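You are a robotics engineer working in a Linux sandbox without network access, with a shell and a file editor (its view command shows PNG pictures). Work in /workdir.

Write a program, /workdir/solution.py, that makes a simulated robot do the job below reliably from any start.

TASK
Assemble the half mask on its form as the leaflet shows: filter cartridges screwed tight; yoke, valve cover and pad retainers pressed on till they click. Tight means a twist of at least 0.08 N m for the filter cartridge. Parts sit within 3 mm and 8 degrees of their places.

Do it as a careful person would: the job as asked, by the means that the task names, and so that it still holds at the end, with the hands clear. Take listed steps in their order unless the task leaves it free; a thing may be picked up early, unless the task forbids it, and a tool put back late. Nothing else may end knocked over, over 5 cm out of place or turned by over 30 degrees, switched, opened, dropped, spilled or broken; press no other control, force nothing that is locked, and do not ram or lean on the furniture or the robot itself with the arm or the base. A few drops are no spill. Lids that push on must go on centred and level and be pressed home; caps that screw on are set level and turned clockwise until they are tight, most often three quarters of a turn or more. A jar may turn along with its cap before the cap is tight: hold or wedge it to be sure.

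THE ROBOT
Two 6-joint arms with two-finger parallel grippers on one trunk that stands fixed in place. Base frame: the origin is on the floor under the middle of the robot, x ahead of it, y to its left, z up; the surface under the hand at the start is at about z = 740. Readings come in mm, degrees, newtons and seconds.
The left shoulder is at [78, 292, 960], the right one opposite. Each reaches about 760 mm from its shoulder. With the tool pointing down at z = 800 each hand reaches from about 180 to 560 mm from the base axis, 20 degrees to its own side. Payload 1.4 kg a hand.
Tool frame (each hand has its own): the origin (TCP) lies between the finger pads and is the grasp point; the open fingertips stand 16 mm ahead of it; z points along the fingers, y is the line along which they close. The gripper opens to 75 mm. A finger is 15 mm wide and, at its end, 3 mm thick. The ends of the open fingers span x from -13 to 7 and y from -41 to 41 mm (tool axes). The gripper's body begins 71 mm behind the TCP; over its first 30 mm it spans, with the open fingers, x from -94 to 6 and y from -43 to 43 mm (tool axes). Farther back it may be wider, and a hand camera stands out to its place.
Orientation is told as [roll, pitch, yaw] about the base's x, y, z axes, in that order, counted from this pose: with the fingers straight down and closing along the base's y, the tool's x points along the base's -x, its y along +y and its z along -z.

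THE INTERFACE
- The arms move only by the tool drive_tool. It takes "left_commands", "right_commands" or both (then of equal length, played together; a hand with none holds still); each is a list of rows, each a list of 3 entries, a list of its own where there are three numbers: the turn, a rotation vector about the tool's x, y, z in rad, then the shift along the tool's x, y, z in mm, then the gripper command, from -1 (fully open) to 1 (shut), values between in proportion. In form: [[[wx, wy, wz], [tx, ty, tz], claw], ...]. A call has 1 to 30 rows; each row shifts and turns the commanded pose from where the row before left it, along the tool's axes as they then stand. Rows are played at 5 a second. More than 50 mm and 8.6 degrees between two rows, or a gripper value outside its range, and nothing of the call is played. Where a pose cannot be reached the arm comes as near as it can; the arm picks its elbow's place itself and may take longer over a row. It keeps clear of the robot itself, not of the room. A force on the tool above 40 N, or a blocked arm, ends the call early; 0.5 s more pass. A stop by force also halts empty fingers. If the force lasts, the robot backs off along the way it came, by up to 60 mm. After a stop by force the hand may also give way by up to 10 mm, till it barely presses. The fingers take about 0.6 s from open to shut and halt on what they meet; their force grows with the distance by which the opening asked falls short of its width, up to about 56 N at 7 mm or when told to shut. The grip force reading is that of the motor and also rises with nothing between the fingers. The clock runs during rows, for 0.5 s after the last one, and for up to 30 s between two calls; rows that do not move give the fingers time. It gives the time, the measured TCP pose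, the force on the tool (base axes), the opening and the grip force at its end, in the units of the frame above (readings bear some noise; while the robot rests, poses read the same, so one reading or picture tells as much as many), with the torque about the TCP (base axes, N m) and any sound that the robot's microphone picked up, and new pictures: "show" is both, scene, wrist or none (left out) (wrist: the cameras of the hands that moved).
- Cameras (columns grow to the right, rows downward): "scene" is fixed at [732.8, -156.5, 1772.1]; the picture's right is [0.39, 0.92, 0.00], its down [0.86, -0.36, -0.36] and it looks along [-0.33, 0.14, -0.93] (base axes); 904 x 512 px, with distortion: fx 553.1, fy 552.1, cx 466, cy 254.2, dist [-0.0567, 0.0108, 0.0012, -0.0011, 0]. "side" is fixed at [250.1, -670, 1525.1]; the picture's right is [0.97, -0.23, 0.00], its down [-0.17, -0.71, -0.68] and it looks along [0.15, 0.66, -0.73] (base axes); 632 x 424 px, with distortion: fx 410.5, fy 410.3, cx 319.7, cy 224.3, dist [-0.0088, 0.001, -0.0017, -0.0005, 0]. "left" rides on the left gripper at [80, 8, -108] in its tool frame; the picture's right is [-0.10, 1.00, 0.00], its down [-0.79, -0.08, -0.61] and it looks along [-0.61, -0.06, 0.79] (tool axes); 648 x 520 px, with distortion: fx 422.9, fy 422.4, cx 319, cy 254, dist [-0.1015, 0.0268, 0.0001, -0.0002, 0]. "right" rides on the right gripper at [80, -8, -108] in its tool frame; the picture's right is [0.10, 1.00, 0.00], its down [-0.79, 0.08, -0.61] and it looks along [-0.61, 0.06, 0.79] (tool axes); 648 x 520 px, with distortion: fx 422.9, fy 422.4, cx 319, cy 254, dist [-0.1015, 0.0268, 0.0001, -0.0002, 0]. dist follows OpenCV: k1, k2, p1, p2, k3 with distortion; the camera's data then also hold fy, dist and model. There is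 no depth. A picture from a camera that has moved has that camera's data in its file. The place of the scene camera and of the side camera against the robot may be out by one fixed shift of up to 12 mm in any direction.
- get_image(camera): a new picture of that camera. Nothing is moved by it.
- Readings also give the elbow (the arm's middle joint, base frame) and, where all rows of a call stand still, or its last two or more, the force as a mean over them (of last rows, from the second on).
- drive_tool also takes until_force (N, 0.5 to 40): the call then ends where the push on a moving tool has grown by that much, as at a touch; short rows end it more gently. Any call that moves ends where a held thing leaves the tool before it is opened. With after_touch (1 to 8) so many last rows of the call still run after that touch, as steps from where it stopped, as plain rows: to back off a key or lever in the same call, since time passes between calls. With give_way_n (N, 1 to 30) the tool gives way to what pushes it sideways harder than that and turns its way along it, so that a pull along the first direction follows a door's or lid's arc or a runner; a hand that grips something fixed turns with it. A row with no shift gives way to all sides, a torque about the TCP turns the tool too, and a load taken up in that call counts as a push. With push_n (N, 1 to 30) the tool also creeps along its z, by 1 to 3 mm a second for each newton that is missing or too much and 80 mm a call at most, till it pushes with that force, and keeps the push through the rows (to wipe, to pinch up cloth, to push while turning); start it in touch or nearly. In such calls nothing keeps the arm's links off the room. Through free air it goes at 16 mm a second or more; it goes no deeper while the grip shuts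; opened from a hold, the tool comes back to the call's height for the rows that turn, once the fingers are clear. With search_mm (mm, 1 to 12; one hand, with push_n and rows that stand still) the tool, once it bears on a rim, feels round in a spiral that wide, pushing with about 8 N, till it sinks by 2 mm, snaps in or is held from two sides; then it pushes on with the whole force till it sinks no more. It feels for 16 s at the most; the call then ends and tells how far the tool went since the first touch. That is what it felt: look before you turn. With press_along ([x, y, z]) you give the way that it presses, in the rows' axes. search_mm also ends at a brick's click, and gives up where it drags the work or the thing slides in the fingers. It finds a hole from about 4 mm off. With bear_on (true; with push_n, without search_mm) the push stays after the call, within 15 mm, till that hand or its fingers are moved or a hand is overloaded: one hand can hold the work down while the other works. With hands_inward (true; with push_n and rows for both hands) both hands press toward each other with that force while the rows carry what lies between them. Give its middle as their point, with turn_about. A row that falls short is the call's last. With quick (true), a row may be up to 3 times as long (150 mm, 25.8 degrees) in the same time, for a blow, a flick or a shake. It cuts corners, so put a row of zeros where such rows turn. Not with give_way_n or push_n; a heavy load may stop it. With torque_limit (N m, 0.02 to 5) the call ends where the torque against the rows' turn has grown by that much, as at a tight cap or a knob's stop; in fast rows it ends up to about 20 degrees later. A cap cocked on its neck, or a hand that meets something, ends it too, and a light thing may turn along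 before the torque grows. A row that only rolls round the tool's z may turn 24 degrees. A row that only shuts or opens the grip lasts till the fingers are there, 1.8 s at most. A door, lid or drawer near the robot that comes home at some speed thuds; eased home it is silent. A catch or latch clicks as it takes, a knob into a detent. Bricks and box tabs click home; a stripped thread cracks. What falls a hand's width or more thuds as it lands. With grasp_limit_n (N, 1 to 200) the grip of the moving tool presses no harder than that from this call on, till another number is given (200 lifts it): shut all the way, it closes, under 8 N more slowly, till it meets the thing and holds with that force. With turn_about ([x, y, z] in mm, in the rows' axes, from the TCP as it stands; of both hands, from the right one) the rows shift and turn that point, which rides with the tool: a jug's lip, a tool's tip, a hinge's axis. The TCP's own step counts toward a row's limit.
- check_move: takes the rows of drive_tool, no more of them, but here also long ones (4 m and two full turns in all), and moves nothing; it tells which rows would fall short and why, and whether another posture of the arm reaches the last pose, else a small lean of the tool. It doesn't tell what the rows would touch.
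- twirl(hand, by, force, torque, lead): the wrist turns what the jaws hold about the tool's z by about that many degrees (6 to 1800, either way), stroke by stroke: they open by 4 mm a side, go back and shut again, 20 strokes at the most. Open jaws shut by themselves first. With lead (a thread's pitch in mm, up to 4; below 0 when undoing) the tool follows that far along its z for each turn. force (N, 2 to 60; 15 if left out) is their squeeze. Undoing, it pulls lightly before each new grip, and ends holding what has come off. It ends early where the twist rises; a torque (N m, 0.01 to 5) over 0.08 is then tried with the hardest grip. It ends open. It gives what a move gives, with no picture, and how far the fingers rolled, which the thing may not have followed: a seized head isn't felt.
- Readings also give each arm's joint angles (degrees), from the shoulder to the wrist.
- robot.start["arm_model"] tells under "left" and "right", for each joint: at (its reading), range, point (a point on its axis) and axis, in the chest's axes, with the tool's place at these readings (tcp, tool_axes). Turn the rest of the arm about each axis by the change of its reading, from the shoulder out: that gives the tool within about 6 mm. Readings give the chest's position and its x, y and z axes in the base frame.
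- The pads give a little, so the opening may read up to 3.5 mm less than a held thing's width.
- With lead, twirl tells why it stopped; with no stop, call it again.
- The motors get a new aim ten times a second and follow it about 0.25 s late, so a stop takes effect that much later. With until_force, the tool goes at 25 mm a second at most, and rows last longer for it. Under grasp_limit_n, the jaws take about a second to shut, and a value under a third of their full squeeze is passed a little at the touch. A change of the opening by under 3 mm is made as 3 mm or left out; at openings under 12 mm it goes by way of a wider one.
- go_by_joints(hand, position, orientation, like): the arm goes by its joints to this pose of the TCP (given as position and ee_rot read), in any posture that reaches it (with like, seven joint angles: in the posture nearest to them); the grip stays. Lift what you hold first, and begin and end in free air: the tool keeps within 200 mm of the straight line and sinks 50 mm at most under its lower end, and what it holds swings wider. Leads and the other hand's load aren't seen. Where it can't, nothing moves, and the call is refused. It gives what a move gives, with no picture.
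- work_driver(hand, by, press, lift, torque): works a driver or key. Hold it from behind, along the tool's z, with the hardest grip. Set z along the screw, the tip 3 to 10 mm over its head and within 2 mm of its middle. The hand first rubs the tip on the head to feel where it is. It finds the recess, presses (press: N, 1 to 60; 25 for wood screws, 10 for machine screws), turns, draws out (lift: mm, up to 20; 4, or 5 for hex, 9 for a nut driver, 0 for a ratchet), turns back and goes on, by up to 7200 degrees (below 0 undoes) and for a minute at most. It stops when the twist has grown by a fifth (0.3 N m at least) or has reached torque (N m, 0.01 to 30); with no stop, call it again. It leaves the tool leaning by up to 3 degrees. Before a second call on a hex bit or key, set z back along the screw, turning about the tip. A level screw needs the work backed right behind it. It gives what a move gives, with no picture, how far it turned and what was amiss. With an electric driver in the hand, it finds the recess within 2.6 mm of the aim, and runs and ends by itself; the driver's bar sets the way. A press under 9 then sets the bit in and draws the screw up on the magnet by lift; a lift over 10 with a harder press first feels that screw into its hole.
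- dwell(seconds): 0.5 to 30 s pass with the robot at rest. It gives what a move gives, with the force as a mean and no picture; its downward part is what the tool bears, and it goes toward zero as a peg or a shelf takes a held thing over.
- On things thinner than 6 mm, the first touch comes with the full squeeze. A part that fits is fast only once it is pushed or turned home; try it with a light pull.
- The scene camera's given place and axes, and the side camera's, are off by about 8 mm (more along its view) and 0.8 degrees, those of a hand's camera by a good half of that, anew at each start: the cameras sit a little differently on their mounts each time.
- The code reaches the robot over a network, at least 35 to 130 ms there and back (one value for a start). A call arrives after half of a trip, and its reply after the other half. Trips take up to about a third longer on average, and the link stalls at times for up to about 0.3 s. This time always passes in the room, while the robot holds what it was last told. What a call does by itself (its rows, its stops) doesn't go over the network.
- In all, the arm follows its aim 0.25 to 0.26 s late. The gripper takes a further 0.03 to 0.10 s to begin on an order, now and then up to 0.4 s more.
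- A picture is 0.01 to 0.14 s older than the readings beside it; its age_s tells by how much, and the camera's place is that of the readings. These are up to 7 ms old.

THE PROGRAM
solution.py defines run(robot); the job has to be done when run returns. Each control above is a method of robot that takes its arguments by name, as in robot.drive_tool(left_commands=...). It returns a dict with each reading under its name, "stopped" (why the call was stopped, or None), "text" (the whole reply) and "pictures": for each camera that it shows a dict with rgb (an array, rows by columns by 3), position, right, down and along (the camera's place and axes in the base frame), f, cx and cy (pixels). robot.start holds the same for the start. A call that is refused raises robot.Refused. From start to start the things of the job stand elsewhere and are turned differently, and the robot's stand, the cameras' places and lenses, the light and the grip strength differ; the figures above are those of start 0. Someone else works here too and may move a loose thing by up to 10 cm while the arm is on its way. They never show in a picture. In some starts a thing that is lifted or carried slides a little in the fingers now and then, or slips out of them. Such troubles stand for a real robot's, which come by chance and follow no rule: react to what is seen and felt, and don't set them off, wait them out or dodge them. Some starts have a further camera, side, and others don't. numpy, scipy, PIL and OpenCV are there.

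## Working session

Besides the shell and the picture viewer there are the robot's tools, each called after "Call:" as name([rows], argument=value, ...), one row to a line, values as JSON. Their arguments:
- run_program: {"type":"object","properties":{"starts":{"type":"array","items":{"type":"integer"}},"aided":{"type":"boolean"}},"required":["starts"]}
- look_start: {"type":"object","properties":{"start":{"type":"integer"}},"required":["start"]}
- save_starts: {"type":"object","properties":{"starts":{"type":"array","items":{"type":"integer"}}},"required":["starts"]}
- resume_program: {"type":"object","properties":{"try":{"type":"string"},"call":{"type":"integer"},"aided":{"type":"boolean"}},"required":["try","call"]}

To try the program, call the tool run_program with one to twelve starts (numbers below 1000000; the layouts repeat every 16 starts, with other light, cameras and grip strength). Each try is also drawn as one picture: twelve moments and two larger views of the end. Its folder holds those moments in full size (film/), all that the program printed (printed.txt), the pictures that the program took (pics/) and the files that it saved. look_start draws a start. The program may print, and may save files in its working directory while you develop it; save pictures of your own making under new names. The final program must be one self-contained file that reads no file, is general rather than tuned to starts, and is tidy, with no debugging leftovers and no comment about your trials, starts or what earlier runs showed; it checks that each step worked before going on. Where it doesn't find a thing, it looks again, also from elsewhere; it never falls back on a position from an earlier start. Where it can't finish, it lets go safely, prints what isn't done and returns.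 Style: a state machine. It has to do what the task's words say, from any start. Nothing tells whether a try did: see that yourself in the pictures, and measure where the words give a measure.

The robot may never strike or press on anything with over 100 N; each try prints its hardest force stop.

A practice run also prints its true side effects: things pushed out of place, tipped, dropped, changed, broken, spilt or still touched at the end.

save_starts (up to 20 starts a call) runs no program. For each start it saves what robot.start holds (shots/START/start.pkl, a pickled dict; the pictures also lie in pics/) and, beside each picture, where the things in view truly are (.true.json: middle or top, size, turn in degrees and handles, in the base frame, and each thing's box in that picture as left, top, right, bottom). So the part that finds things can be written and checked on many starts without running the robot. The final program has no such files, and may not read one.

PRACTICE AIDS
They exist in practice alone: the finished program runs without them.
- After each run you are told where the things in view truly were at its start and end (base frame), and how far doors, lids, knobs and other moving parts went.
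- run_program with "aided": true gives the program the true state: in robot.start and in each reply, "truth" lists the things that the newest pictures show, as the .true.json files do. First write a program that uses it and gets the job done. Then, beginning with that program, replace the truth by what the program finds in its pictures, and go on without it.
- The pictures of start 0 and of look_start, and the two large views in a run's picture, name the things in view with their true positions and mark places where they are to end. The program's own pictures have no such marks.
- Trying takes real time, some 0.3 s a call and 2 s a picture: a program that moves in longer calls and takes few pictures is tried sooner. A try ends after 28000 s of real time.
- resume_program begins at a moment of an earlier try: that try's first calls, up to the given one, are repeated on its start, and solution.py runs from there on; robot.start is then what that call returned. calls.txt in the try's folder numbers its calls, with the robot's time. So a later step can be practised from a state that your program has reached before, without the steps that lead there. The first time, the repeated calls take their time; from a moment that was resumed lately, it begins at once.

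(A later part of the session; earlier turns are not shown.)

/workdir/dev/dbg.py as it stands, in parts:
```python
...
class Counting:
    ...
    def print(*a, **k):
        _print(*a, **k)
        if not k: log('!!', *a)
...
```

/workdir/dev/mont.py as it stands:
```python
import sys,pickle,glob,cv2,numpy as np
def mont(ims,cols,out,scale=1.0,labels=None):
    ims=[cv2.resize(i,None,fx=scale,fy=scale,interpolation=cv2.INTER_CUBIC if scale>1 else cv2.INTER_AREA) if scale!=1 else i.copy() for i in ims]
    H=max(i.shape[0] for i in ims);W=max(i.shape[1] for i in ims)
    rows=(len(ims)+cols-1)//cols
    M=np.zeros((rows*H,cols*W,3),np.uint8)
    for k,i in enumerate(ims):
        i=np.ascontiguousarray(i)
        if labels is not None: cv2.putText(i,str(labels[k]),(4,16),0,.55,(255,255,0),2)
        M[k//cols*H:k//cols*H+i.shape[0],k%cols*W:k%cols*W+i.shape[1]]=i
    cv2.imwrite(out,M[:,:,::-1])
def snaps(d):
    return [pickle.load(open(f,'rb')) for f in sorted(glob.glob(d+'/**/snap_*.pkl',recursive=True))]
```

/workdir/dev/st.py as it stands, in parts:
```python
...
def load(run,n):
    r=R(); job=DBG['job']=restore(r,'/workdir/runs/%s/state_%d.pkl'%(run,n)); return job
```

```bash
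cd /workdir/dev; cat src/s20_shape.py src/s30_fit.py; cat sub.py lg.sh vv.py st.py off.py
```

```text
# ---------------------------------------------------------------- edge models

# How the colour changes on leaving a material across its outline (weights on R, G, B).
HUES = {
    "any": (0, 0, 0),
    "dark": (0.33, 0.33, 0.33),
    "light": (-0.33, -0.33, -0.33),
    "yellow": (-0.4, -0.3, 0.9),
    "orange": (-0.9, 0.3, 0.5),
    "blue": (1.1, 0.0, -0.9),
    "teal": (1.3, -0.3, -0.9),
    "magenta": (-0.5, 1.1, -0.3),
    "wood": (-0.9, 0.1, 0.7),
    "grey": (-1.0, 2.0, -1.0),
}
HUE_NAMES = list(HUES)
HUE_WEIGHTS = np.array(list(HUES.values()), np.float32)


class Shape:
    """A rigid body as sharp edges, curved surfaces (for outlines) and solids (for hiding)."""

    def __init__(self):
        self.edges, self.surfaces, self.solids = [], [], []

    def edge(self, points, tangents, face_a, face_b, hue, out=None, weight=1.0):
        """An edge between two faces; with `out` its hue holds even where both faces show."""
        painted = out is not None
        columns = [points, tangents, face_a, face_b, out if painted else np.add(face_a, face_b)]
        columns = [np.broadcast_to(np.asarray(c, float), np.shape(points)) for c in columns]
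        self.edges.append((np.stack(columns, 1), HUE_NAMES.index(hue), painted, weight))

    def ring(self, radius, z, face_a, face_b, hue, at=(0, 0), out=None, weight=1.0):
        """A level circle; its faces and `out` are given as (radial, upward) directions."""
        angle = np.linspace(0, 2 * np.pi, max(12, int(radius * 3.2)), endpoint=False)
        radial = np.c_[np.cos(angle), np.sin(angle), 0 * angle]
        a, b, out = [d and unit(radial * d[0] + Z * d[1]) for d in (face_a, face_b, out)]
        self.edge(radial * radius + (*at, z), np.cross(Z, radial), a, b, hue, out, weight)

    def line(self, start, end, face_a, face_b, hue, out=None, weight=1.0, step=1.8):
        start, end = np.array(start, float), np.array(end, float)
        n = max(2, int(np.linalg.norm(end - start) / step))
        points = start + (end - start) * (np.arange(n)[:, None] + 0.75) / (n + 0.5)
        self.edge(points, unit(end - start), face_a, face_b, hue, out, weight)

    def surface(self, grid, hue, weight=1.0):
        """A smooth surface as closed rings, from the bottom up, each anticlockwise."""
        around = np.roll(grid, -1, 1) - np.roll(grid, 1, 1)
        normals = unit(np.cross(around, np.gradient(grid, axis=0)))
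        self.surfaces.append((grid, normals, HUE_NAMES.index(hue), weight))

    def wall(self, radius, z0, z1, hue, at=(0, 0), weight=1.0):
        angle = np.linspace(0, 2 * np.pi, 72, endpoint=False)
        heights = np.linspace(z0 + 0.6, z1 - 0.6, max(2, int((z1 - z0) / 1.6)))
        x, y = at[0] + radius * np.cos(angle), at[1] + radius * np.sin(angle)
        self.surface(np.array([np.c_[x, y, 0 * x + z] for z in heights]), hue, weight)

    def tube(self, outer, z0, z1, at=(0, 0), inner=0.0):
        def inside(p):
            r = np.hypot(p[..., 0] - at[0], p[..., 1] - at[1])
            return (r < outer - 0.25) & (r >= inner + 0.25 * (inner > 0)) & (p[..., 2] > z0 + 0.25) & (p[..., 2] < z1 - 0.25)
        self.solids.append(inside)

    def block(self, low, high):
        low, high = np.add(low, 0.25), np.add(high, -0.25)
        self.solids.append(lambda p: ((p > low) & (p < high)).all(-1))

    def box(self, low, high, hue, weight=1.0, step=1.8, solid=True):
        ends = np.array([low, high], float)
        for k in range(3):
            i, j = (k + 1) % 3, (k + 2) % 3
            for a, b in itertools.product((0, 1), repeat=2):
                line = ends.copy()
                line[:, i], line[:, j] = ends[a, i], ends[b, j]
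                faces = np.eye(3)[i] * (2 * a - 1), np.eye(3)[j] * (2 * b - 1)
                self.line(*line, *faces, hue, weight=weight, step=step)
        if solid:
            self.block(low, high)

    def squashed(self, along, share):
        """This shape, shrunk to `share` of its size along a direction."""
        shape, M = Shape(), np.eye(3) + (share - 1) * np.outer(along, along)
        back = np.linalg.inv(M)
        shape.solids = [lambda p, inside=inside: inside(p @ back) for inside in self.solids]
        shape.edges = [(np.concatenate([data[:, :1] @ M, unit(data[:, 1:2] @ M), unit(data[:, 2:] @ back)], 1), *rest) for data, *rest in self.edges]
        shape.surfaces = [(grid @ M, unit(normals @ back), *rest) for grid, normals, *rest in self.surfaces]
        return shape

    def hides(self, points, eye, reach=np.geomspace(0.7, 130, 44)):
        """Which of the points this shape hides from the eye (with a negative reach: lies behind)."""
        samples = points[:, None] + unit(eye - points)[:, None] * reach[:, None]
        hidden = np.zeros(len(points), bool)
        for inside in self.solids:
            hidden[~hidden] = inside(samples[~hidden]).any(1)
        return hidden

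    def seen_from(self, eye):
        """Visible edge points: places, outward normals across the view, hues and weights."""
        found = []
        for data, hue, painted, weight in self.edges:
            point, tangent, face_a, face_b, out = data.transpose(1, 0, 2)
            view = unit(eye - point)
            a, b = (face_a * view).sum(1), (face_b * view).sum(1)
            normal = np.cross(tangent, view)
            keep = (np.maximum(a, b) > 0.03) & (np.linalg.norm(normal, axis=1) > 0.15)
            normal = unit(normal) * np.sign((normal * out).sum(1))[:, None]
            outline = painted | (np.minimum(a, b) < 0)
            weights = weight * np.where(outline, 1.0, (0.25 if hue else 0.5) * (np.minimum(a, b) > 0.15))
            if hue and not painted:
                backed = outline & self.hides(point + 0.7 * normal, eye, -np.geomspace(1.5, 90, 24))
                outline, weights = outline & ~backed, np.where(backed, 0.3, 1.0) * weights
            keep &= weights > 0
            found.append((point[keep], normal[keep], (hue * outline)[keep], weights[keep]))
        for grid, normals, hue, weight in self.surfaces:
            facing = (normals * (eye - grid)).sum(-1)
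            for axis in (0, 1):
                after = np.roll(facing, -1, axis)
                crossing = facing * after < 0
                if axis == 0:
                    crossing[-1] = False
                share = (facing[crossing] / (facing - after)[crossing])[:, None]
                point, normal = [v[crossing] * (1 - share) + np.roll(v, -1, axis)[crossing] * share for v in (grid, normals)]
                n = len(point)
                found.append((point, unit(normal), np.full(n, hue), np.full(n, weight)))
        columns = [np.concatenate(c) for c in zip(*found)]
        shown = ~self.hides(columns[0], eye)
        return [c[shown] for c in columns]


# ---------------------------------------------------------------- pictures and model fitting

class Picture:
    """One picture with its camera; `pose` is the camera's given place in the base frame."""

    def __init__(self, data):
        self.rgb = cv2.GaussianBlur(data["rgb"].astype(np.float32), (0, 0), 0.6)
        self.focal = np.array([data["f"], data.get("fy", data["f"])], float)
        self.centre = np.array([data["cx"], data["cy"]], float)
        self.dist = np.array(data.get("dist", np.zeros(5)), float)
        self.pose = pose(data["position"], nearest_rotation(np.array([data["right"], data["down"], data["along"]], float).T))
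        self.size = np.array(self.rgb.shape[1::-1])
        self.blocked = np.zeros(self.rgb.shape[:2], np.uint8)
        self.tool = None

    def project(self, points):
        """Pixels of points in the camera's frame."""
        k1, k2, p1, p2, k3 = self.dist
        x, y = (np.clip(points[..., i] / np.maximum(points[..., 2], 1.0), -3, 3) for i in (0, 1))
        r2 = x * x + y * y
        bend = np.minimum(r2, 1.5)
        radial = 1 + bend * (k1 + bend * (k2 + bend * k3))
        u = x * radial + 2 * p1 * x * y + p2 * (r2 + 2 * x * x)
        v = y * radial + 2 * p2 * x * y + p1 * (r2 + 2 * y * y)
        return np.stack([u, v], -1) * self.focal + self.centre

    def rays(self, pixels):
        matrix = np.array([[self.focal[0], 0, self.centre[0]], [0, self.focal[1], self.centre[1]], [0, 0, 1]])
        flat = cv2.undistortPoints(np.array(pixels, float).reshape(-1, 1, 2), matrix, self.dist)[:, 0]
        return np.c_[flat, np.ones(len(flat))]

    def sample(self, pixels, image=None):
        pixels = pixels.astype(np.float32)
        return cv2.remap(self.rgb if image is None else image, pixels[..., 0], pixels[..., 1],
                         cv2.INTER_LINEAR, borderMode=cv2.BORDER_REPLICATE)

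    def mask_hand(self, eye, width):
        """Mark what the hand covers; `eye` is the camera's pose in the tool frame."""
        self.tool, patches = eye, [[(6.5, y, z) for y, z in ((-75, -62), (75, -62), (75, -105), (-75, -105))]]
        for side in (-1, 1):
            corners = finger_corners(width, side)
            patches += [corners[[0, 1, 2, 3, 4, 8]], corners[4:], corners[:8]]
        for corners in patches:
            border = np.concatenate([np.linspace(a, b, 8) for a, b in zip(corners, np.roll(corners, -1, 0))])
            cv2.fillPoly(self.blocked, [np.rint(self.project(apply(inv(eye), border))).astype(np.int32)], 1)
        self.blocked = cv2.dilate(self.blocked, np.ones((7, 7), np.uint8))

    def mask_balls(self, balls):
        """Mark what spheres (x, y, z, radius; base frame) cover."""
        seen = apply(inv(self.pose), balls[:, :3])
        for (u, v), (x, y, z), radius in zip(self.project(seen), seen, balls[:, 3]):
            if z > radius:
                cv2.circle(self.blocked, (int(u), int(v)), int(radius * self.focal[0] / z * np.sqrt(np.hypot(np.hypot(x, y), z) / z)), 1, -1)

    def shows(self, points):
        """Which points (camera frame) lie in the picture and are not behind the hand."""
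        pixels = self.project(points)
        inside = ((pixels > 3) & (pixels < self.size - 4)).all(-1) & (points[..., 2] > 20)
        u, v = np.moveaxis(np.clip(pixels, 0, self.size - 1).astype(int), -1, 0)
        in_front = self.tool is not None and apply(self.tool, points)[..., 0] > TIP[0] + 3
        return inside & ((self.blocked[v, u] == 0) | in_front)


class Outline:
    """The edge points of a shape at pose T (camera frame) that a picture should show."""

    def __init__(self, picture, shape, T, hiders=(), most=900):
        points, normals, hues, weights = shape.seen_from(inv(T)[:3, 3])
        seen = apply(T, points)
        pixels = picture.project(seen)
        keep = picture.shows(seen)
        for other, place in hiders:
            back = inv(place)
            keep[keep] = ~other.hides(apply(back, seen[keep]), back[:3, 3], np.arange(1.0, 150, 2.0))
        keep = np.flatnonzero(keep)
        keep = keep[np.linspace(0, len(keep) - 1, min(most, len(keep))).astype(int)]
        self.points, self.pixels, self.hues, self.weights = (v[keep] for v in (points, pixels, hues, weights))
        seen, normals = seen[keep], normals[keep] @ T[:3, :3].T
        along = unit(picture.project(seen + 0.1 * unit(np.cross(normals, seen))) - self.pixels)
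        across = along[:, ::-1] * (1, -1)
        self.across = across * np.sign((across * (picture.project(seen + 0.1 * normals) - self.pixels)).sum(1))[:, None]
        self.along = along


def contrast(slope, level, hues):
    """Edge strength (about 0 to 1) from colour slopes across an edge and the local brightness."""
    weights = HUE_WEIGHTS[hues].reshape((len(hues),) + (1,) * (slope.ndim - 2) + (3,))
    plain = 0.5 * np.sqrt((slope ** 2).mean(-1))
    strength = np.where(weights.any(-1), (slope * weights).sum(-1), plain)
    return strength, np.clip(np.tanh(strength / (0.06 * (level + 25))), 0, 1)


def edge_candidates(picture, outline, reach, count=4):
    """For each outline point the best few edges across it: offsets (px) and strengths."""
    steps = np.arange(-reach - 1, reach + 1.01, 0.5)
    line = outline.pixels[:, None] + outline.across[:, None] * steps[:, None]
    colour = sum(picture.sample(line + outline.along[:, None] * t) for t in (-1.3, 0, 1.3)) / 3
    level = ndimage.uniform_filter1d(colour.mean(-1), 9, axis=1)[:, 1:-1]
    raw, strength = contrast(colour[:, 2:] - colour[:, :-2], level, outline.hues)
    before, here, after = raw[:, :-2], raw[:, 1:-1], raw[:, 2:]
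    strength = strength[:, 1:-1] * ((here > before) & (here >= after))
    offsets = steps[2:-2] + 0.25 * (after - before) / np.maximum(2 * here - before - after, 1e-3) * (strength > 0)
    best = np.argsort(-strength * np.exp(-0.5 * (offsets / reach) ** 2), axis=1)[:, :count]
    return np.take_along_axis(offsets, best, 1), np.take_along_axis(strength, best, 1)


def best_shift(picture, outline, reach):
    """The picture shift (px) that lays an outline best on the edges, and its score."""
    stride = 2 if reach > 12 else 1
    smooth = cv2.GaussianBlur(picture.rgb, (0, 0), 0.6 * stride)
    slopes = np.dstack([cv2.Sobel(smooth, cv2.CV_32F, *d, scale=1 / 8) for d in ((1, 0), (0, 1))] + [smooth.mean(-1)])
    slopes[picture.blocked > 0, :6] = 0
    grid = np.arange(-reach, reach + 1, stride)
    shifts = np.stack(np.meshgrid(grid, grid), -1).reshape(-1, 2)
    pick = np.linspace(0, len(outline.pixels) - 1, min(260, len(outline.pixels))).astype(int)
    u, v = np.moveaxis(np.clip(np.rint(outline.pixels[pick, None]).astype(int) + shifts, 0, picture.size - 1), -1, 0)
    local, across = slopes[v, u], outline.across[pick, None, :].astype(np.float32)
    slope = local[..., :3] * across[..., :1] + local[..., 3:6] * across[..., 1:]
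    sideways = np.abs(local[..., :3] * across[..., 1:] - local[..., 3:6] * across[..., :1]).mean(-1)
    straight = 1 / (1 + (2 * sideways / (np.abs(slope).mean(-1) + 0.5)) ** 2)
    weights = outline.weights[pick] * np.where(outline.hues[pick] > 0, 1.0, 0.5)
    scores = weights @ (contrast(slope, local[..., 6], outline.hues[pick])[1] * straight) / weights.sum()
    scores *= 1 - 0.1 * (shifts ** 2).sum(1) / reach ** 2
    return shifts[scores.argmax()], scores.max()


def spread(T, shift=(0, 0, 0), turn=(0, 0, 0), camera_shift=0.0, camera_turn=0.0):
    """Covariance of a pose T (camera frame): its own play (mm, degrees, own axes) and the camera's."""
    own = np.kron(np.eye(2), T[:3, :3]) * np.r_[np.multiply(turn, np.ones(3)) * DEG, np.multiply(shift, np.ones(3))]
    camera = np.block([[np.eye(3) * camera_turn * DEG, np.zeros((3, 3))],
                       [-skew(T[:3, 3]) * camera_turn * DEG, np.eye(3) * camera_shift]])
    return own @ own.T + camera @ camera.T + np.diag([1e-8] * 3 + [1e-4] * 3)


def difference(T, T0):
    return np.r_[rotvec(T[:3, :3] @ T0[:3, :3].T), T[:3, 3] - T0[:3, 3]]


def stepped(T, step):
    return pose(T[:3, 3] + step[3:], rot(step[:3]) @ T[:3, :3])


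def pixel_jacobian(picture, T, points):
    seen = apply(T, points)
    flat = np.stack([picture.project(seen + 0.05 * e) - picture.project(seen - 0.05 * e) for e in np.eye(3)], -1) * 10
    return np.concatenate([np.cross((seen - T[:3, 3])[:, None], flat), flat], -1)


class Fit:
    """A shape laid on a picture: pose T in the camera's frame, its covariance, and how well it fits."""

    def __init__(self, picture, shape, guess, covariance, search=0, hiders=(), start=None, reaches=(7, 4, 3)):
        self.T, self.covariance, self.score, self.count = guess if start is None else start, covariance, 0.0, 0
        prior = np.linalg.inv(covariance)
        if search:
            outline = Outline(picture, shape, self.T, hiders)
            if len(outline.points) < 12:
                return
            shift, _ = best_shift(picture, outline, search)
            J = pixel_jacobian(picture, self.T, outline.points).reshape(-1, 6)
            weight = 2.0 / len(outline.points)
            self.T = stepped(self.T, np.linalg.solve(weight * J.T @ J + prior, weight * J.T @ np.tile(shift, len(J) // 2)))
        for reach in reaches:
            outline = Outline(picture, shape, self.T, hiders)
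            if len(outline.points) < 12:
                self.score = 0.0
                return
            offsets, strengths = edge_candidates(picture, outline, reach)
            J = (pixel_jacobian(picture, self.T, outline.points) * outline.across[..., None]).sum(1)
            error, step = difference(self.T, guess), np.zeros(6)
            for width in np.geomspace(reach * 0.45, max(0.6, reach * 0.2), 7):
                miss = offsets - (J @ step)[:, None]
                belief = strengths ** 2 * np.exp(-0.5 * (miss / width) ** 2)
                belief /= belief.sum(1, keepdims=True) + 0.06
                weight = outline.weights * belief.sum(1) / (6 * width ** 2)
                pull = outline.weights * (belief * miss).sum(1) / (6 * width ** 2)
                information = (J.T * weight) @ J + prior
                step += np.linalg.solve(information, J.T @ pull - prior @ (error + step))
            self.T = stepped(self.T, step)
        miss = offsets - (J @ step)[:, None]
        self.hits = (np.minimum(strengths * 2.5, 1) * np.exp(-0.5 * (miss / 0.9) ** 2)).max(1)
        self.outline, self.count = outline, len(self.hits)
        self.score = float(np.average(self.hits, weights=outline.weights))
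        self.covariance = np.linalg.inv(information)
        self.surprise = float(np.sqrt((error + step) @ prior @ (error + step)))

def sub(f,a,b,n=1):
    s=open(f).read(); assert s.count(a)>=1,(f,a); open(f,'w').write(s.replace(a,b) if n==0 else s.replace(a,b,n))
A,B,J,P,T,S,M,F,PT=['src/'+n+'.py' for n in 's60_arm s70_bench s90_job s80_plan s55_things s65_search s50_map s30_fit s25_parts'.split()]
#!/bin/bash
# lg.sh RUN 'from-regex' nlines [grep -v regex]
f=$(ls -d /workdir/runs/$1* | head -1)/log.txt
n=$(grep -n -m1 -E "$2" $f | cut -d: -f1)
tail -n +$n $f | grep -v -E "${4:-zzzz}" | head -n ${3:-40} | sed -E 's/ wall [0-9]+ cpu [0-9]+//; s/lea:[^ ]*//; s/(outval|stryok|valcov):[^ ]*\/[0-3] //g' | cut -c1-${W:-190}
import sys,cv2,numpy as np,glob
from mont import mont
# vv.py run n1 n2 ... [crop x0,y0,x1,y1] [cols]
run=glob.glob('/workdir/runs/%s*'%sys.argv[1])[0]; a=sys.argv[2:]; crop=None; cols=2; sc=None
for x in list(a):
    if ',' in x: crop=list(map(int,x.split(','))); a.remove(x)
    elif x.startswith('c'): cols=int(x[1:]); a.remove(x)
    elif x.startswith('s'): sc=float(x[1:]); a.remove(x)
ims=[cv2.imread(run+'/v%03d.jpg'%int(n))[:,:,::-1] for n in a]
if crop: ims=[i[crop[1]:crop[3],crop[0]:crop[2]] for i in ims]
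cols=min(cols,len(ims))
mont(ims,cols,'/tmp/v.png',sc or min(1.0,1400/cols/ims[0].shape[1]),a)
# offline state loader: from st import *; job = load('043_start7', 74)
import glob,pickle,os,sys
os.makedirs('/tmp/st',exist_ok=True); _cwd=os.getcwd(); os.chdir('/tmp/st')
exec(''.join(open(f).read() for f in sorted(glob.glob('/workdir/dev/src/s*.py'))+['/workdir/dev/dbg.py']))
os.chdir(_cwd)
class R:
    start=None; Refused=RuntimeError
def load(run,n):
    r=R(); job=DBG['job']=restore(r,'/workdir/runs/%s/state_%d.pkl'%(run,n)); return job
# offline replay of a saved view: from off import *; b,a,v = view('038_start1', 0)
import glob,pickle,json,sys,os,time,cv2,numpy as np
exec(''.join(open(f).read() for f in sorted(glob.glob('/workdir/dev/src/s*.py'))))
np.set_printoptions(suppress=True, precision=2, linewidth=220)
KINDS={k.name:k for k in list(globals().values()) if isinstance(k,Kind)}
class R:
    start=pickle.load(open('/workdir/shots/0/start.pkl','rb')); Refused=RuntimeError
def view(run,n):
    d=pickle.load(open('/workdir/runs/%s/v%03d.pkl'%(run,n),'rb'))
    f=[p for p in sorted(glob.glob('/workdir/runs/%s/pics/*.png'%run),key=lambda p:int(os.path.basename(p).split('_')[0])) if ('left' in p or 'right' in p) and '/000_' not in p][n]
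    data=dict(d['data'],rgb=cv2.imread(f)[:,:,::-1]); job=Job(R); b=job.bench
    b.room.state,b.room.cover=d['room'][0].copy(),d['room'][1].astype(float)
    for t,(_,st) in zip(b.things,d['things']): t.state=st
    a=b.arms[d['hand']]; a.eye=d['eye']; v=Picture(data); v.hand=d['hand']; read=v.pose@inv(d.get('mount',a.mount)); v.q=joints_for(v.hand,read); v.mask_hand(a.eye,d['width'])
    a.readings.update({v.hand+'_position':read[:3,3],v.hand+'_ee_rot':Rotation.from_matrix(read[:3,:3]@DOWN.T).as_euler('xyz',degrees=True),v.hand+'_grip_width':d['width']})
    a.drift=d['tool']@inv(a.tool); a.in_hand,a.gripped=d['in_hand'],d['gripped']
    if d['load']:
        a.load=b.all(KINDS[d['load']],'held')[0]; a.shapes=[a.load.kind.shape.squashed(a.in_hand[1,:3],s) for s in np.arange(1,.999-a.load.kind.softness,-.025)]
    v.truth=d['truth']; v.job=job
    return b,a,v
def show(v,fits,crop=None,z=2):
    im=cv2.resize((255*(v.rgb/255).clip(0,1)**.7).astype(np.uint8),None,fx=z,fy=z,interpolation=cv2.INTER_CUBIC)
    for f in fits:
        if f and f.count:
            for q,h in zip(f.outline.pixels,f.hits): cv2.circle(im,tuple(np.rint(((q+.5)*z-.5)*4).astype(int)),4,(0,255,0) if h>.5 else (255,0,0),-1,cv2.LINE_AA,2)
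    im=im[::-1,::-1]
    return im if crop is None else im[crop[1]*z//2:crop[3]*z//2,crop[0]*z//2:crop[2]*z//2]
```

```bash
cd /workdir/dev; ./lg.sh 045_start6 'FETCH cartridge' 75 'reply|settle' | cut -c1-250; ls /workdir/runs/045_start6 | grep -v '^v[0-9]' | head -80 | tr '\n' ' '
```

```text
== c311 t422 FETCH cartridge right | masfac:554,-121,783/-90/0 inlval:556,-81,820/100/0 inlval:556,-161,820/-74/0 
    v070 see cartridge OK s 0.81 n 331 sur 2.5 at [ 491.  -370.7  738.7] 0.0 drift [ 1.4 -1.1  2.7]
== c315 t430 CHOOSE cartridge right | masfac:554,-121,783/-90/0 inlval:556,-81,820/100/0 inlval:556,-161,820/-74/0 
  plan cartridge [ 490.99 -370.73] 25.8 right tilt 29.0 w 57.5 spot None
== c315 t430 FETCH cartridge right | masfac:554,-121,783/-90/0 inlval:556,-81,820/100/0 inlval:556,-161,820/-74/0 
    v071 see cartridge OK s 0.84 n 310 sur 1.9 at [ 491.1 -369.   738.6] 0.0 drift [ 1.4 -0.4  2.2]
    v072 see cartridge OK s 0.81 n 354 sur 2.3 at [ 491.5 -368.7  738.6] 0.0 drift [ 1.4 -0.3  1.9]
    v073 see cartridge OK s 0.82 n 363 sur 2.6 at [ 491.5 -368.7  738.6] 0.0 drift [ 1.7 -0.   1.7]
    v074 load cartridge OK s 0.80 n 334 sur 1.8 moved [-1.  -0.2 -0.7] [ 0.3  0.4 -0.2] w 57.0
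== c329 t444 OFFER cartridge right | masfac:554,-121,783/-90/0 inlval:556,-81,820/100/0 inlval:556,-161,820/-74/0 filcar:477,-375,781/152/0 
    v075 see facepiece OK s 0.63 n 311 sur 0.8 at [ 559.9 -112.4  748.7] 1.4 drift [0.5 0.3 0.7]
    v075 load cartridge OK s 0.82 n 335 sur 1.7 moved [ 0.1 -0.   0. ] [ 0.   0.1 -0. ] w 57.0
   sight [ 0.52  0.13 28.16] [-0.2  0.  20.2]
    v076 see facepiece OK s 0.68 n 231 sur 0.7 at [ 559.9 -112.4  748.7] 1.4 drift [0.3 0.6 0.9]
    v076 load cartridge OK s 0.83 n 335 sur 1.7 moved [-0.   0.1  0.1] [-0.1 -0.   0. ] w 57.0
   sight [-0.13  0.37 14.21] [-0.   0.  19.9]
== c343 t463 INSPECT cartridge right | masfac:554,-121,783/-90/0 inlval:556,-81,820/100/0 inlval:556,-161,820/-74/0 filcar:555,-81,840/174/1 
    v077 see facepiece OK s 0.59 n 206 sur 1.3 at [ 559.9 -112.4  748.7] 1.4 drift [0.4 0.4 0. ]
    v077 see cartridge OK s 0.82 n 357 sur 2.3 at [562.2 -71.9 813.2] 0.0 drift [0.3 0.3 1.1]
   measure cartridge [1.03 0.33 5.6 ]
== c344 t463 SCREW cartridge right | masfac:554,-120,783/-90/0 inlval:559,-80,824/131/36 inlval:556,-159,820/-77/0 filcar:557,-80,832/174/0 
    v078 see facepiece OK s 0.74 n 31 sur 0.6 at [ 559.9 -112.4  748.9] 1.1 drift [-0.5  0.1 -0. ]
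    v078 see cartridge OK s 0.81 n 355 sur 1.7 at [561.8 -71.8 812.9] 0.0 drift [-0.3 -0.2  0.1]
   measure cartridge [0.39 0.6  5.97]
      work 2 [-0. -0. -4.] F [1.4, 1.0, 5.0] T [-0.1, 0.12, -0.04] az 75 None
      work 27 [-0. -0. -4.] F [-1.2, -1.5, 4.3] T [0.07, -0.09, 0.05] az -21 None
      work 2 [-0. -0. -0.] F [-0.2, -1.2, 0.3] T [0.04, -0.07, -0.03] az -21 None
    v079 see facepiece OK s 0.87 n 49 sur 0.6 at [ 559.9 -112.5  749.1] 1.2 drift [-0.5  0.1 -0.1]
    v079 see cartridge OK s 0.80 n 364 sur 2.2 at [561.  -72.5 809.7] 0.0 drift [-0.8 -1.  -2. ]
   measure cartridge [0.19 0.69 4.87]
      work 2 [-0. -0. -4.] F [3.0, 2.2, 3.7] T [-0.03, -0.05, 0.0] az 75 None
      work 27 [-0. -0. -4.] F [-1.6, -0.9, 3.3] T [0.15, -0.04, 0.06] az -21 None
      work 2 [-0. -0. -0.] F [1.5, 0.2, -0.2] T [0.07, 0.0, -0.05] az -21 None
    v080 see facepiece OK s 0.82 n 65 sur 0.5 at [ 559.9 -112.5  749.1] 1.2 drift [ 0.1 -0.6  0.1]
    v080 see cartridge OK s 0.80 n 364 sur 2.0 at [561.  -72.5 809.7] 0.0 drift [-0.2 -1.4 -0.8]
   measure cartridge [0.16 0.51 3.96]
      work 2 [-0. -0. -4.] F [3.1, 0.2, 4.5] T [-0.05, 0.15, 0.07] az 75 None
      work 27 [-0. -0. -4.] F [2.3, 0.0, 4.3] T [0.08, -0.02, 0.08] az -20 None
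      work 2 [-0. -0. -0.] F [1.4, 0.7, 1.2] T [0.05, 0.07, -0.01] az -21 None
    v081 see facepiece OK s 0.80 n 70 sur 0.8 at [ 559.9 -112.5  749.1] 1.2 drift [-0.5 -0.1  0.2]
    v081 see cartridge OK s 0.80 n 364 sur 2.1 at [561.  -72.5 809.7] 0.0 drift [-0.8 -0.8  0.2]
   measure cartridge [0.16 0.47 2.91]
      work 2 [-0. -0. -4.] F [2.2, 1.0, 4.2] T [-0.03, 0.01, 0.01] az 74 None
      work 27 [-0. -0. -4.] F [0.6, 0.8, 4.3] T [0.16, -0.03, 0.05] az -21 None
      work 2 [-0. -0. -0.] F [-3.3, -1.9, -2.0] T [0.05, -0.03, 0.0] az -21 None
    v082 see facepiece OK s 0.80 n 70 sur 0.7 at [ 559.9 -112.3  749.2] 0.7 drift [ 0.1 -0.1 -0.2]
    v082 see cartridge OK s 0.80 n 365 sur 2.2 at [562.1 -71.6 810.1] 0.0 drift [ 0.4 -0.1  1.2]
   measure cartridge [0.16 0.45 1.77]
      work 2 [-0. -0. -4.] F [-11.7, -2.1, 3.4] T [0.0, 0.11, -0.05] az 75 None
      work 27 [-0. -0. -4.] F [-0.3, -1.9, 4.7] T [0.17, -0.07, 0.01] az -21 None
      work 2 [-0. -0. -0.] F [-0.7, -0.5, 0.5] T [0.05, -0.03, 0.0] az -20 None
    v083 see facepiece OK s 0.74 n 78 sur 0.5 at [ 559.8 -112.5  749.3] 0.7 drift [-0.1  0.4 -0.1]
    v083 see cartridge OK s 0.81 n 362 sur 2.0 at [561.3 -72.4 809.9] 0.0 drift [-0.2 -0.7  2.4]
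   measure cartridge [-0.03  0.78  0.43]
      work 2 [-0. -0. -4.] F [6.0, 1.1, 6.0] T [-0.04, -0.1, -0.09] az 75 None
  t=607 c411 STOPPED stopped in row 19 (right hand): the torque grew by the amount asked; the commanded pose is now the measured one
      work 27 [-0. -0. -4.] F [2.8, 3.0, 1.5] T [0.05, 0.01, -0.13] az 9 stopped in row 19 (right hand): the torque grew by the amount asked; the commanded pose is now the measured one
    v084 see facepiece OK s 0.79 n 102 sur 0.7 at [ 559.8 -112.5  749.3] 0.7 drift [-0.2  0.1 -0.1]
    v084 see cartridge OK s 0.80 n 343 sur 1.9 at [561.3 -72.4 809.9] 0.0 drift [-0.5 -0.9  3.2]
   measure cartridge [ 0.14  0.6  -0.26]
      work 2 [-0. -0. -4.] F [3.8, 1.1, 5.2] T [0.02, 0.13, 0.04] az 75 None
  t=622 c421 STOPPED stopped in row 4 (right hand): the torque grew by the amount asked; the commanded pose is now the measured one
      work 27 [-0. -0. -4.] F [-1.5, -0.3, 0.3] T [0.06, -0.03, 0.0] az 72 stopped in row 4 (right hand): the torque grew by the amount asked; the commanded pose is now the measured one
    v085 see facepiece OK s 0.74 n 58 sur 0.9 at [ 559.8 -112.5  749.3] 0.7 drift [-0.8 -0.6  0.3]
    v085 see cartridge OK s 0.81 n 355 sur 1.3 at [561.3 -72.4 809.9] 0.0 drift [-0.7 -1.   3. ]
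   measure cartridge [-0.15  0.11  0.27]
== c426 t629 CHOOSE cartridge right | masfac:554,-120,783/-91/0 inlval:556,-80,822/133/10 inlval:555,-159,820/-77/0 filcar:556,-80,826/-7/0 
  plan cartridge [ 478.45 -251.55] 22.5 right tilt 20.0 w 57.5 spot None
== c426 t629 FETCH cartridge right | masfac:554,-120,783/-91/0 inlval:556,-80,822/133/10 inlval:555,-159,820/-77/0 filcar:556,-80,826/-7/0 
    v086 see cartridge OK s 0.82 n 342 sur 1.6 at [ 479.2 -249.2  739. ] 0.0 drift [ 1.  -0.2  1.8]
    v087 see cartridge OK s 0.80 n 335 sur 1.4 at [ 479.1 -248.5  738.8] 0.0 drift [ 1.  -0.6  1.5]
    v088 see cartridge OK s 0.79 n 345 sur 1.8 at [ 479.1 -248.5  738.8] 0.0 drift [ 1.1 -0.8  1.6]
    v089 load cartridge OK s 0.84 n 325 sur 1.9 moved [-1.3  0.1 -0.4] [-0.  0.  0.] w 56.5
== c444 t649 OFFER cartridge right | masfac:554,-120,783/-91/0 inlval:556,-80,822/133/10 inlval:555,-159,820/-77/0 filcar:469,-254,782/-6/0 filcar:556,-80,826/-7/0 
    v090 see facepiece OK s 0.61 n 195 sur 0.9 at [ 559.7 -112.3  749. ] 0.1 drift [ 0.4 -0.3  0.4]
calls.txt film film.png log.txt pics printed.txt solution.py state_0.pkl state_109.pkl state_110.pkl state_127.pkl state_128.pkl state_148.pkl state_166.pkl state_167.pkl state_169.pkl state_185.pkl state_197.pkl state_198.pkl state_216.pkl state_250.pkl state_251.pkl state_265.pkl state_290.pkl state_291.pkl state_311.pkl state_315.pkl state_32.pkl state_329.pkl state_33.pkl state_343.pkl state_344.pkl state_426.pkl state_444.pkl state_489.pkl state_490.pkl state_50.pkl state_587.pkl state_6.pkl state_603.pkl state_615.pkl state_620.pkl state_63.pkl state_634.pkl state_64.pkl state_65.pkl state_653.pkl state_666.pkl state_668.pkl state_670.pkl state_674.pkl state_677.pkl state_679.pkl state_70.pkl state_730.pkl state_733.pkl state_735.pkl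 state_748.pkl state_751.pkl state_753.pkl state_756.pkl state_758.pkl state_760.pkl state_813.pkl state_817.pkl state_818.pkl state_825.pkl state_878.pkl state_93.pkl 
```

```bash
cd /workdir/dev; grep -n -E 'STOPPED|^!!|^== ' /workdir/runs/045_start6/log.txt | sed -n '50,110p' | sed -E 's/ wall [0-9]+ cpu [0-9]+//; s/\|.*//' | cut -c1-170; grep -h 'STOPPED' /workdir/runs/04[345]*/log.txt | grep -v -E 'torque grew' | sed -E 's/.*STOPPED //; s/row [0-9]+/row/; s/[0-9.]+ N/N/' | cut -c1-120 | sort | uniq -c | sort -rn | head; python -c "import mujoco" 2>&1 | tail -1
```

```text
427:== c615 t913 INSPECT dust pad right 
434:== c620 t922 CHOOSE dust pad right 
436:== c620 t922 FETCH dust pad right 
443:== c634 t939 OFFER dust pad right 
458:== c653 t967 INSPECT dust pad right 
471:!! INSPECT: the dust pad is not on its seat
472:== c666 t990 RECOVER dust pad right 
473:== c668 t997 SURVEY dust pad right 
475:== c670 t1002 CHOOSE dust pad right 
477:== c670 t1002 FETCH dust pad right 
479:!! FETCH: the dust pad is not where it was
480:== c674 t1010 RECOVER dust pad right 
481:== c677 t1015 SURVEY dust pad right 
483:== c679 t1019 CHOOSE dust pad right 
485:== c679 t1019 FETCH dust pad right 
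493:  t=1049 c713 STOPPED stopped (right hand): the force on the tool passed its limit at 40 N (the readings are from after the stop); the commanded pose is now the measu
495:  t=1050 c714 STOPPED stopped (right hand): the force on the tool passed its limit at 43 N (the readings are from after the stop); the commanded pose is now the measu
497:  t=1052 c715 STOPPED stopped (right hand): the force on the tool passed its limit at 40 N (the readings are from after the stop); the commanded pose is now the measu
499:  t=1053 c716 STOPPED stopped (right hand): the force on the tool passed its limit at 44 N (the readings are from after the stop); the commanded pose is now the measu
501:  t=1054 c717 STOPPED stopped (right hand): the force on the tool passed its limit at 44 N (the readings are from after the stop); the commanded pose is now the measu
503:  t=1055 c718 STOPPED stopped (right hand): the force on the tool passed its limit at 45 N (the readings are from after the stop); the commanded pose is now the measu
507:  t=1056 c720 STOPPED stopped (right hand): the force on the tool passed its limit at 43 N (the readings are from after the stop); the commanded pose is now the measu
509:  t=1057 c721 STOPPED stopped (right hand): the force on the tool passed its limit at 45 N (the readings are from after the stop); the commanded pose is now the measu
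511:  t=1059 c722 STOPPED stopped (right hand): the force on the tool passed its limit at 42 N (the readings are from after the stop); the commanded pose is now the measu
513:  t=1060 c723 STOPPED stopped (right hand): the force on the tool passed its limit at 46 N (the readings are from after the stop); the commanded pose is now the measu
515:  t=1061 c724 STOPPED stopped (right hand): the force on the tool passed its limit at 45 N (the readings are from after the stop); the commanded pose is now the measu
517:  t=1062 c725 STOPPED stopped (right hand): the force on the tool passed its limit at 45 N (the readings are from after the stop); the commanded pose is now the measu
519:  t=1063 c726 STOPPED stopped (right hand): the force on the tool passed its limit at 43 N (the readings are from after the stop); the commanded pose is now the measu
521:  t=1064 c727 STOPPED stopped (right hand): the force on the tool passed its limit at 48 N (the readings are from after the stop); the commanded pose is now the measu
525:!! FETCH: the fingers met the dust pad badly, at 0 mm
526:== c730 t1071 RECOVER dust pad right 
527:== c733 t1076 SURVEY dust pad right 
529:== c735 t1082 CHOOSE dust pad right 
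531:== c735 t1082 FETCH dust pad right 
533:  t=1091 c740 STOPPED stopped (right hand): the force on the tool passed its limit at 164 N (the readings are from after the stop); the commanded pose is now the meas
537:!! FETCH: the dust pad is not where it was
538:== c748 t1097 RECOVER dust pad right 
539:== c751 t1102 SURVEY dust pad right 
541:== c753 t1108 CHOOSE dust pad right 
543:== c753 t1108 FETCH dust pad right 
545:!! FETCH: the arm was stopped: right hand out of reach, approached as far as the arm can
546:== c756 t1112 RECOVER dust pad right 
547:== c758 t1114 SURVEY dust pad right 
549:== c760 t1117 CHOOSE dust pad right 
551:== c760 t1117 FETCH dust pad right 
553:  t=1126 c765 STOPPED stopped (right hand): the force on the tool passed its limit at 128 N (the readings are from after the stop); the commanded pose is now the meas
561:  t=1146 c793 STOPPED stopped (right hand): the force on the tool passed its limit at 44 N (the readings are from after the stop); the commanded pose is now the measu
563:  t=1147 c794 STOPPED stopped (right hand): the force on the tool passed its limit at 46 N (the readings are from after the stop); the commanded pose is now the measu
565:  t=1148 c795 STOPPED stopped (right hand): the force on the tool passed its limit at 48 N (the readings are from after the stop); the commanded pose is now the measu
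567:  t=1150 c796 STOPPED stopped (right hand): the force on the tool passed its limit at 50 N (the readings are from after the stop); the commanded pose is now the measu
569:  t=1150 c797 STOPPED stopped (right hand): the force on the tool passed its limit at 48 N (the readings are from after the stop); the commanded pose is now the measu
571:  t=1152 c798 STOPPED stopped (right hand): the force on the tool passed its limit at 56 N (the readings are from after the stop); the commanded pose is now the measu
573:  t=1153 c799 STOPPED stopped (right hand): the force on the tool passed its limit at 48 N (the readings are from after the stop); the commanded pose is now the measu
577:  t=1154 c801 STOPPED stopped (right hand): the force on the tool passed its limit at 49 N (the readings are from after the stop); the commanded pose is now the measu
579:  t=1155 c802 STOPPED stopped (right hand): the force on the tool passed its limit at 61 N (the readings are from after the stop); the commanded pose is now the measu
581:  t=1156 c803 STOPPED stopped (right hand): the force on the tool passed its limit at 57 N (the readings are from after the stop); the commanded pose is now the measu
583:  t=1157 c804 STOPPED stopped (right hand): the force on the tool passed its limit at 48 N (the readings are from after the stop); the commanded pose is now the measu
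585:  t=1158 c805 STOPPED stopped (right hand): the force on the tool passed its limit at 48 N (the readings are from after the stop); the commanded pose is now the measu
587:  t=1159 c806 STOPPED stopped (right hand): the force on the tool passed its limit at 64 N (the readings are from after the stop); the commanded pose is now the measu
589:  t=1160 c807 STOPPED stopped (right hand): the force on the tool passed its limit at 58 N (the readings are from after the stop); the commanded pose is now the measu
591:  t=1161 c808 STOPPED stopped (right hand): the force on the tool passed its limit at 40 N (the readings are from after the stop); the commanded pose is now the measu
     33 stopped (right hand): the force on the tool passed its limit at N (the readings are from after the stop); the commanded 
      4 stopped in row (left hand): the arm was blocked; the commanded pose is now the measured one
      3 stopped in row (right hand): it sank and bears again, or is held from two sides; the commanded pose is now the measured 
      1 stopped in row (right hand): the held thing left the tool; the commanded pose is now the measured one
```

```bash
cd /workdir/dev; sed -n '443,471p;531,536p' /workdir/runs/045_start6/log.txt | sed -E 's/ wall [0-9]+ cpu [0-9]+//' | cut -c1-230; grep -n -E '^(73[5-9]|740|76[0-5])' /workdir/runs/045_start6/calls.txt | cut -c1-200
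```

```text
== c634 t939 OFFER dust pad right | masfac:555,-120,783/-90/0 inlval:556,-81,820/131/0 inlval:557,-160,820/-113/0 outval:515,-121,820/103/0 duspad:557,-80,844/34/0 duspad:335,-225,769/-86/0 valcov:515,-120,821/66/0 stryok:596,-120
    v118 see cartridge OK s 0.81 n 270 sur 1.4 at [ 562.2 -152.7  805.9] 0.0 drift [-0.4 -0.5  0.2]
    v118 load dust pad OK s 0.81 n 83 sur 0.7 moved [ 0. -0.  0.] [ 0.1 -0.1 -0. ] w 33.6
   sight [ 0.11 -1.36 29.42] [ 0.  -0.4  0.1]
      settle True 3 [ 0.3 -0.1  0.1]
    v119 see cartridge OK s 0.77 n 241 sur 0.6 at [ 562.2 -152.7  805.9] 0.0 drift [-0.2 -1.1 -0. ]
    v119 load dust pad OK s 0.89 n 82 sur 0.7 moved [ 0.1  0.1 -0.1] [-0.2  0.1  0.1] w 33.6
   sight [ 0.52 -0.66  9.13] [ 0.2 -0.  -0.2]
      settle True 2 [ 0.2 -0.4  0.1]
    v120 see cartridge OK s 0.78 n 230 sur 0.6 at [ 562.2 -152.7  805.9] 0.0 drift [-0.3 -1.   0. ]
    v120 load dust pad OK s 0.88 n 82 sur 0.7 moved [ 0. -0. -0.] [ 0. -0. -0.] w 33.6
   sight [ 0.27 -0.46  9.2 ] [-0. -0. -0.]
    v121 see cartridge OK s 0.79 n 208 sur 0.6 at [ 562.2 -152.7  805.9] 0.0 drift [ 0.3 -1.4 -0. ]
    v121 load dust pad OK s 0.86 n 67 sur 0.9 moved [-0.2  0.1  0.1] [ 0.1  0.4 -0. ] w 33.6
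   sight [ 0.39  0.16 -0.54] [-0.1  0.3 -0.1]
== c653 t967 INSPECT dust pad right | masfac:555,-120,783/-90/0 inlval:556,-81,820/131/0 inlval:557,-160,820/-113/0 outval:515,-121,820/103/0 duspad:557,-80,844/34/0 duspad:556,-160,844/-86/0 valcov:515,-120,821/66/0 stryok:596,-1
    v122 see cartridge FAIL s 0.26 n 240 sur 3.3 at [ 562.2 -152.7  805.9] 0.0 drift [ 0.3 -1.4 -0. ]
    v122 see dust pad FAIL s 0.34 n 104 sur 1.2 at [ 562.2 -152.7  837.9] 0.0 drift [ 0.3 -1.4 -0. ]
   measure dust pad None
    v123 see cartridge FAIL s 0.30 n 250 sur 3.5 at [ 562.2 -152.7  805.9] 0.0 drift [0. 0. 0.]
    v123 see dust pad FAIL s 0.38 n 90 sur 3.7 at [ 562.2 -152.7  837.9] 0.0 drift [0. 0. 0.]
   measure dust pad None
    v124 see cartridge FAIL s 0.28 n 232 sur 2.3 at [ 562.2 -152.7  805.9] 0.0 drift [0. 0. 0.]
    v124 see dust pad FAIL s 0.42 n 91 sur 4.7 at [ 562.2 -152.7  837.9] 0.0 drift [0. 0. 0.]
   measure dust pad None
    v125 see cartridge FAIL s 0.30 n 217 sur 3.9 at [ 562.2 -152.7  805.9] 0.0 drift [0. 0. 0.]
    v125 see dust pad FAIL s 0.33 n 93 sur 2.0 at [ 562.2 -152.7  837.9] 0.0 drift [0. 0. 0.]
   measure dust pad None
!! INSPECT: the dust pad is not on its seat
== c735 t1082 FETCH dust pad right | masfac:562,-106,798/-107/16 inlval:578,-60,822/110/16 inlval:555,-133,844/-133/16 outval:526,-84,834/71/16 duspad:580,-53,845/-1/16 duspad:435,-139,745/13/180 valcov:527,-84,834/37/16 stryok:60
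    v133 see dust pad OK s 0.77 n 104 sur 1.3 at [ 441.  -134.3  738.4] 0.0 drift [ 0.6 -0.4  0.9]
  t=1091 c740 STOPPED stopped (right hand): the force on the tool passed its limit at 164 N (the readings are from after the stop); the commanded pose is now the measured one
  t=1091 c740 reply {'stopped (right hand)': 'the force on the tool passed its limit at 164 N (the readings are from after the stop); the commanded pose is now the measured one'}
      settle False 4 [ -2.3 -20.5  -8.7]
    v134 see dust pad FAIL s 0.52 n 94 sur 1.1 at [ 441.  -134.3  738.4] 0.0 drift [ 0.8 -0.4  0.8]
735:735 1082.1 s get_image
736:736 1083.8 s drive_tool
737:737 1085.3 s drive_tool
738:738 1090.1 s drive_tool
739:739 1090.2 s get_image
740:740 1091.4 s go_by_joints
760:760 1117.1 s get_image
761:761 1118.9 s drive_tool
762:762 1120.2 s drive_tool
763:763 1125.0 s drive_tool
764:764 1125.0 s get_image
765:765 1126.4 s go_by_joints
```

```bash
cd /workdir/dev; python - <<'E'
import pickle,numpy as np
np.set_printoptions(suppress=True,precision=1)
for n in (112,113,114,115,121,122):
    d=pickle.load(open('/workdir/runs/045_start6/v%03d.pkl'%n,'rb'))
    T=d['tool']; print(n,d['call'],d['width'],d['load'],'tip',T[:3,:3]@[7,0,16]+T[:3,3], 'pad', (T@d['in_hand'])[:3,3], [(t['name'][:8],t['centre'],t['tilt']) for t in d['truth'] if 'face' in t['name']])
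E
python vv.py 045_start6 121 122 113 114 300,300,1000,900 c2
```

```text
112 616 40.9 None tip [557.4 -75.5 857.2] pad [560.9 -74.  853.4] [('mask fac', [553.0, -121.0, 796.0], 1)]
113 620 74.1 None tip [517.9 -85.6 891.4] pad [521.1 -84.1 887.4] [('mask fac', [555.0, -120.0, 783.0], 0)]
114 624 68.1 None tip [ 335.4 -223.4  793.5] pad [ 338.6 -222.4  789.3] [('mask fac', [555.0, -120.0, 783.0], 0)]
115 627 68.1 None tip [ 341.7 -222.4  754. ] pad [ 344.9 -221.5  749.8] [('mask fac', [555.0, -120.0, 783.0], 0)]
121 650 33.6 dust pad tip [ 559.3 -153.   841.2] pad [ 561.9 -152.2  837.5] [('mask fac', [555.0, -120.0, 783.0], 0)]
122 654 40.4 None tip [ 558.8 -153.3  858.7] pad [ 561.5 -152.5  855. ] [('mask fac', [552.0, -121.0, 800.0], 1)]
```

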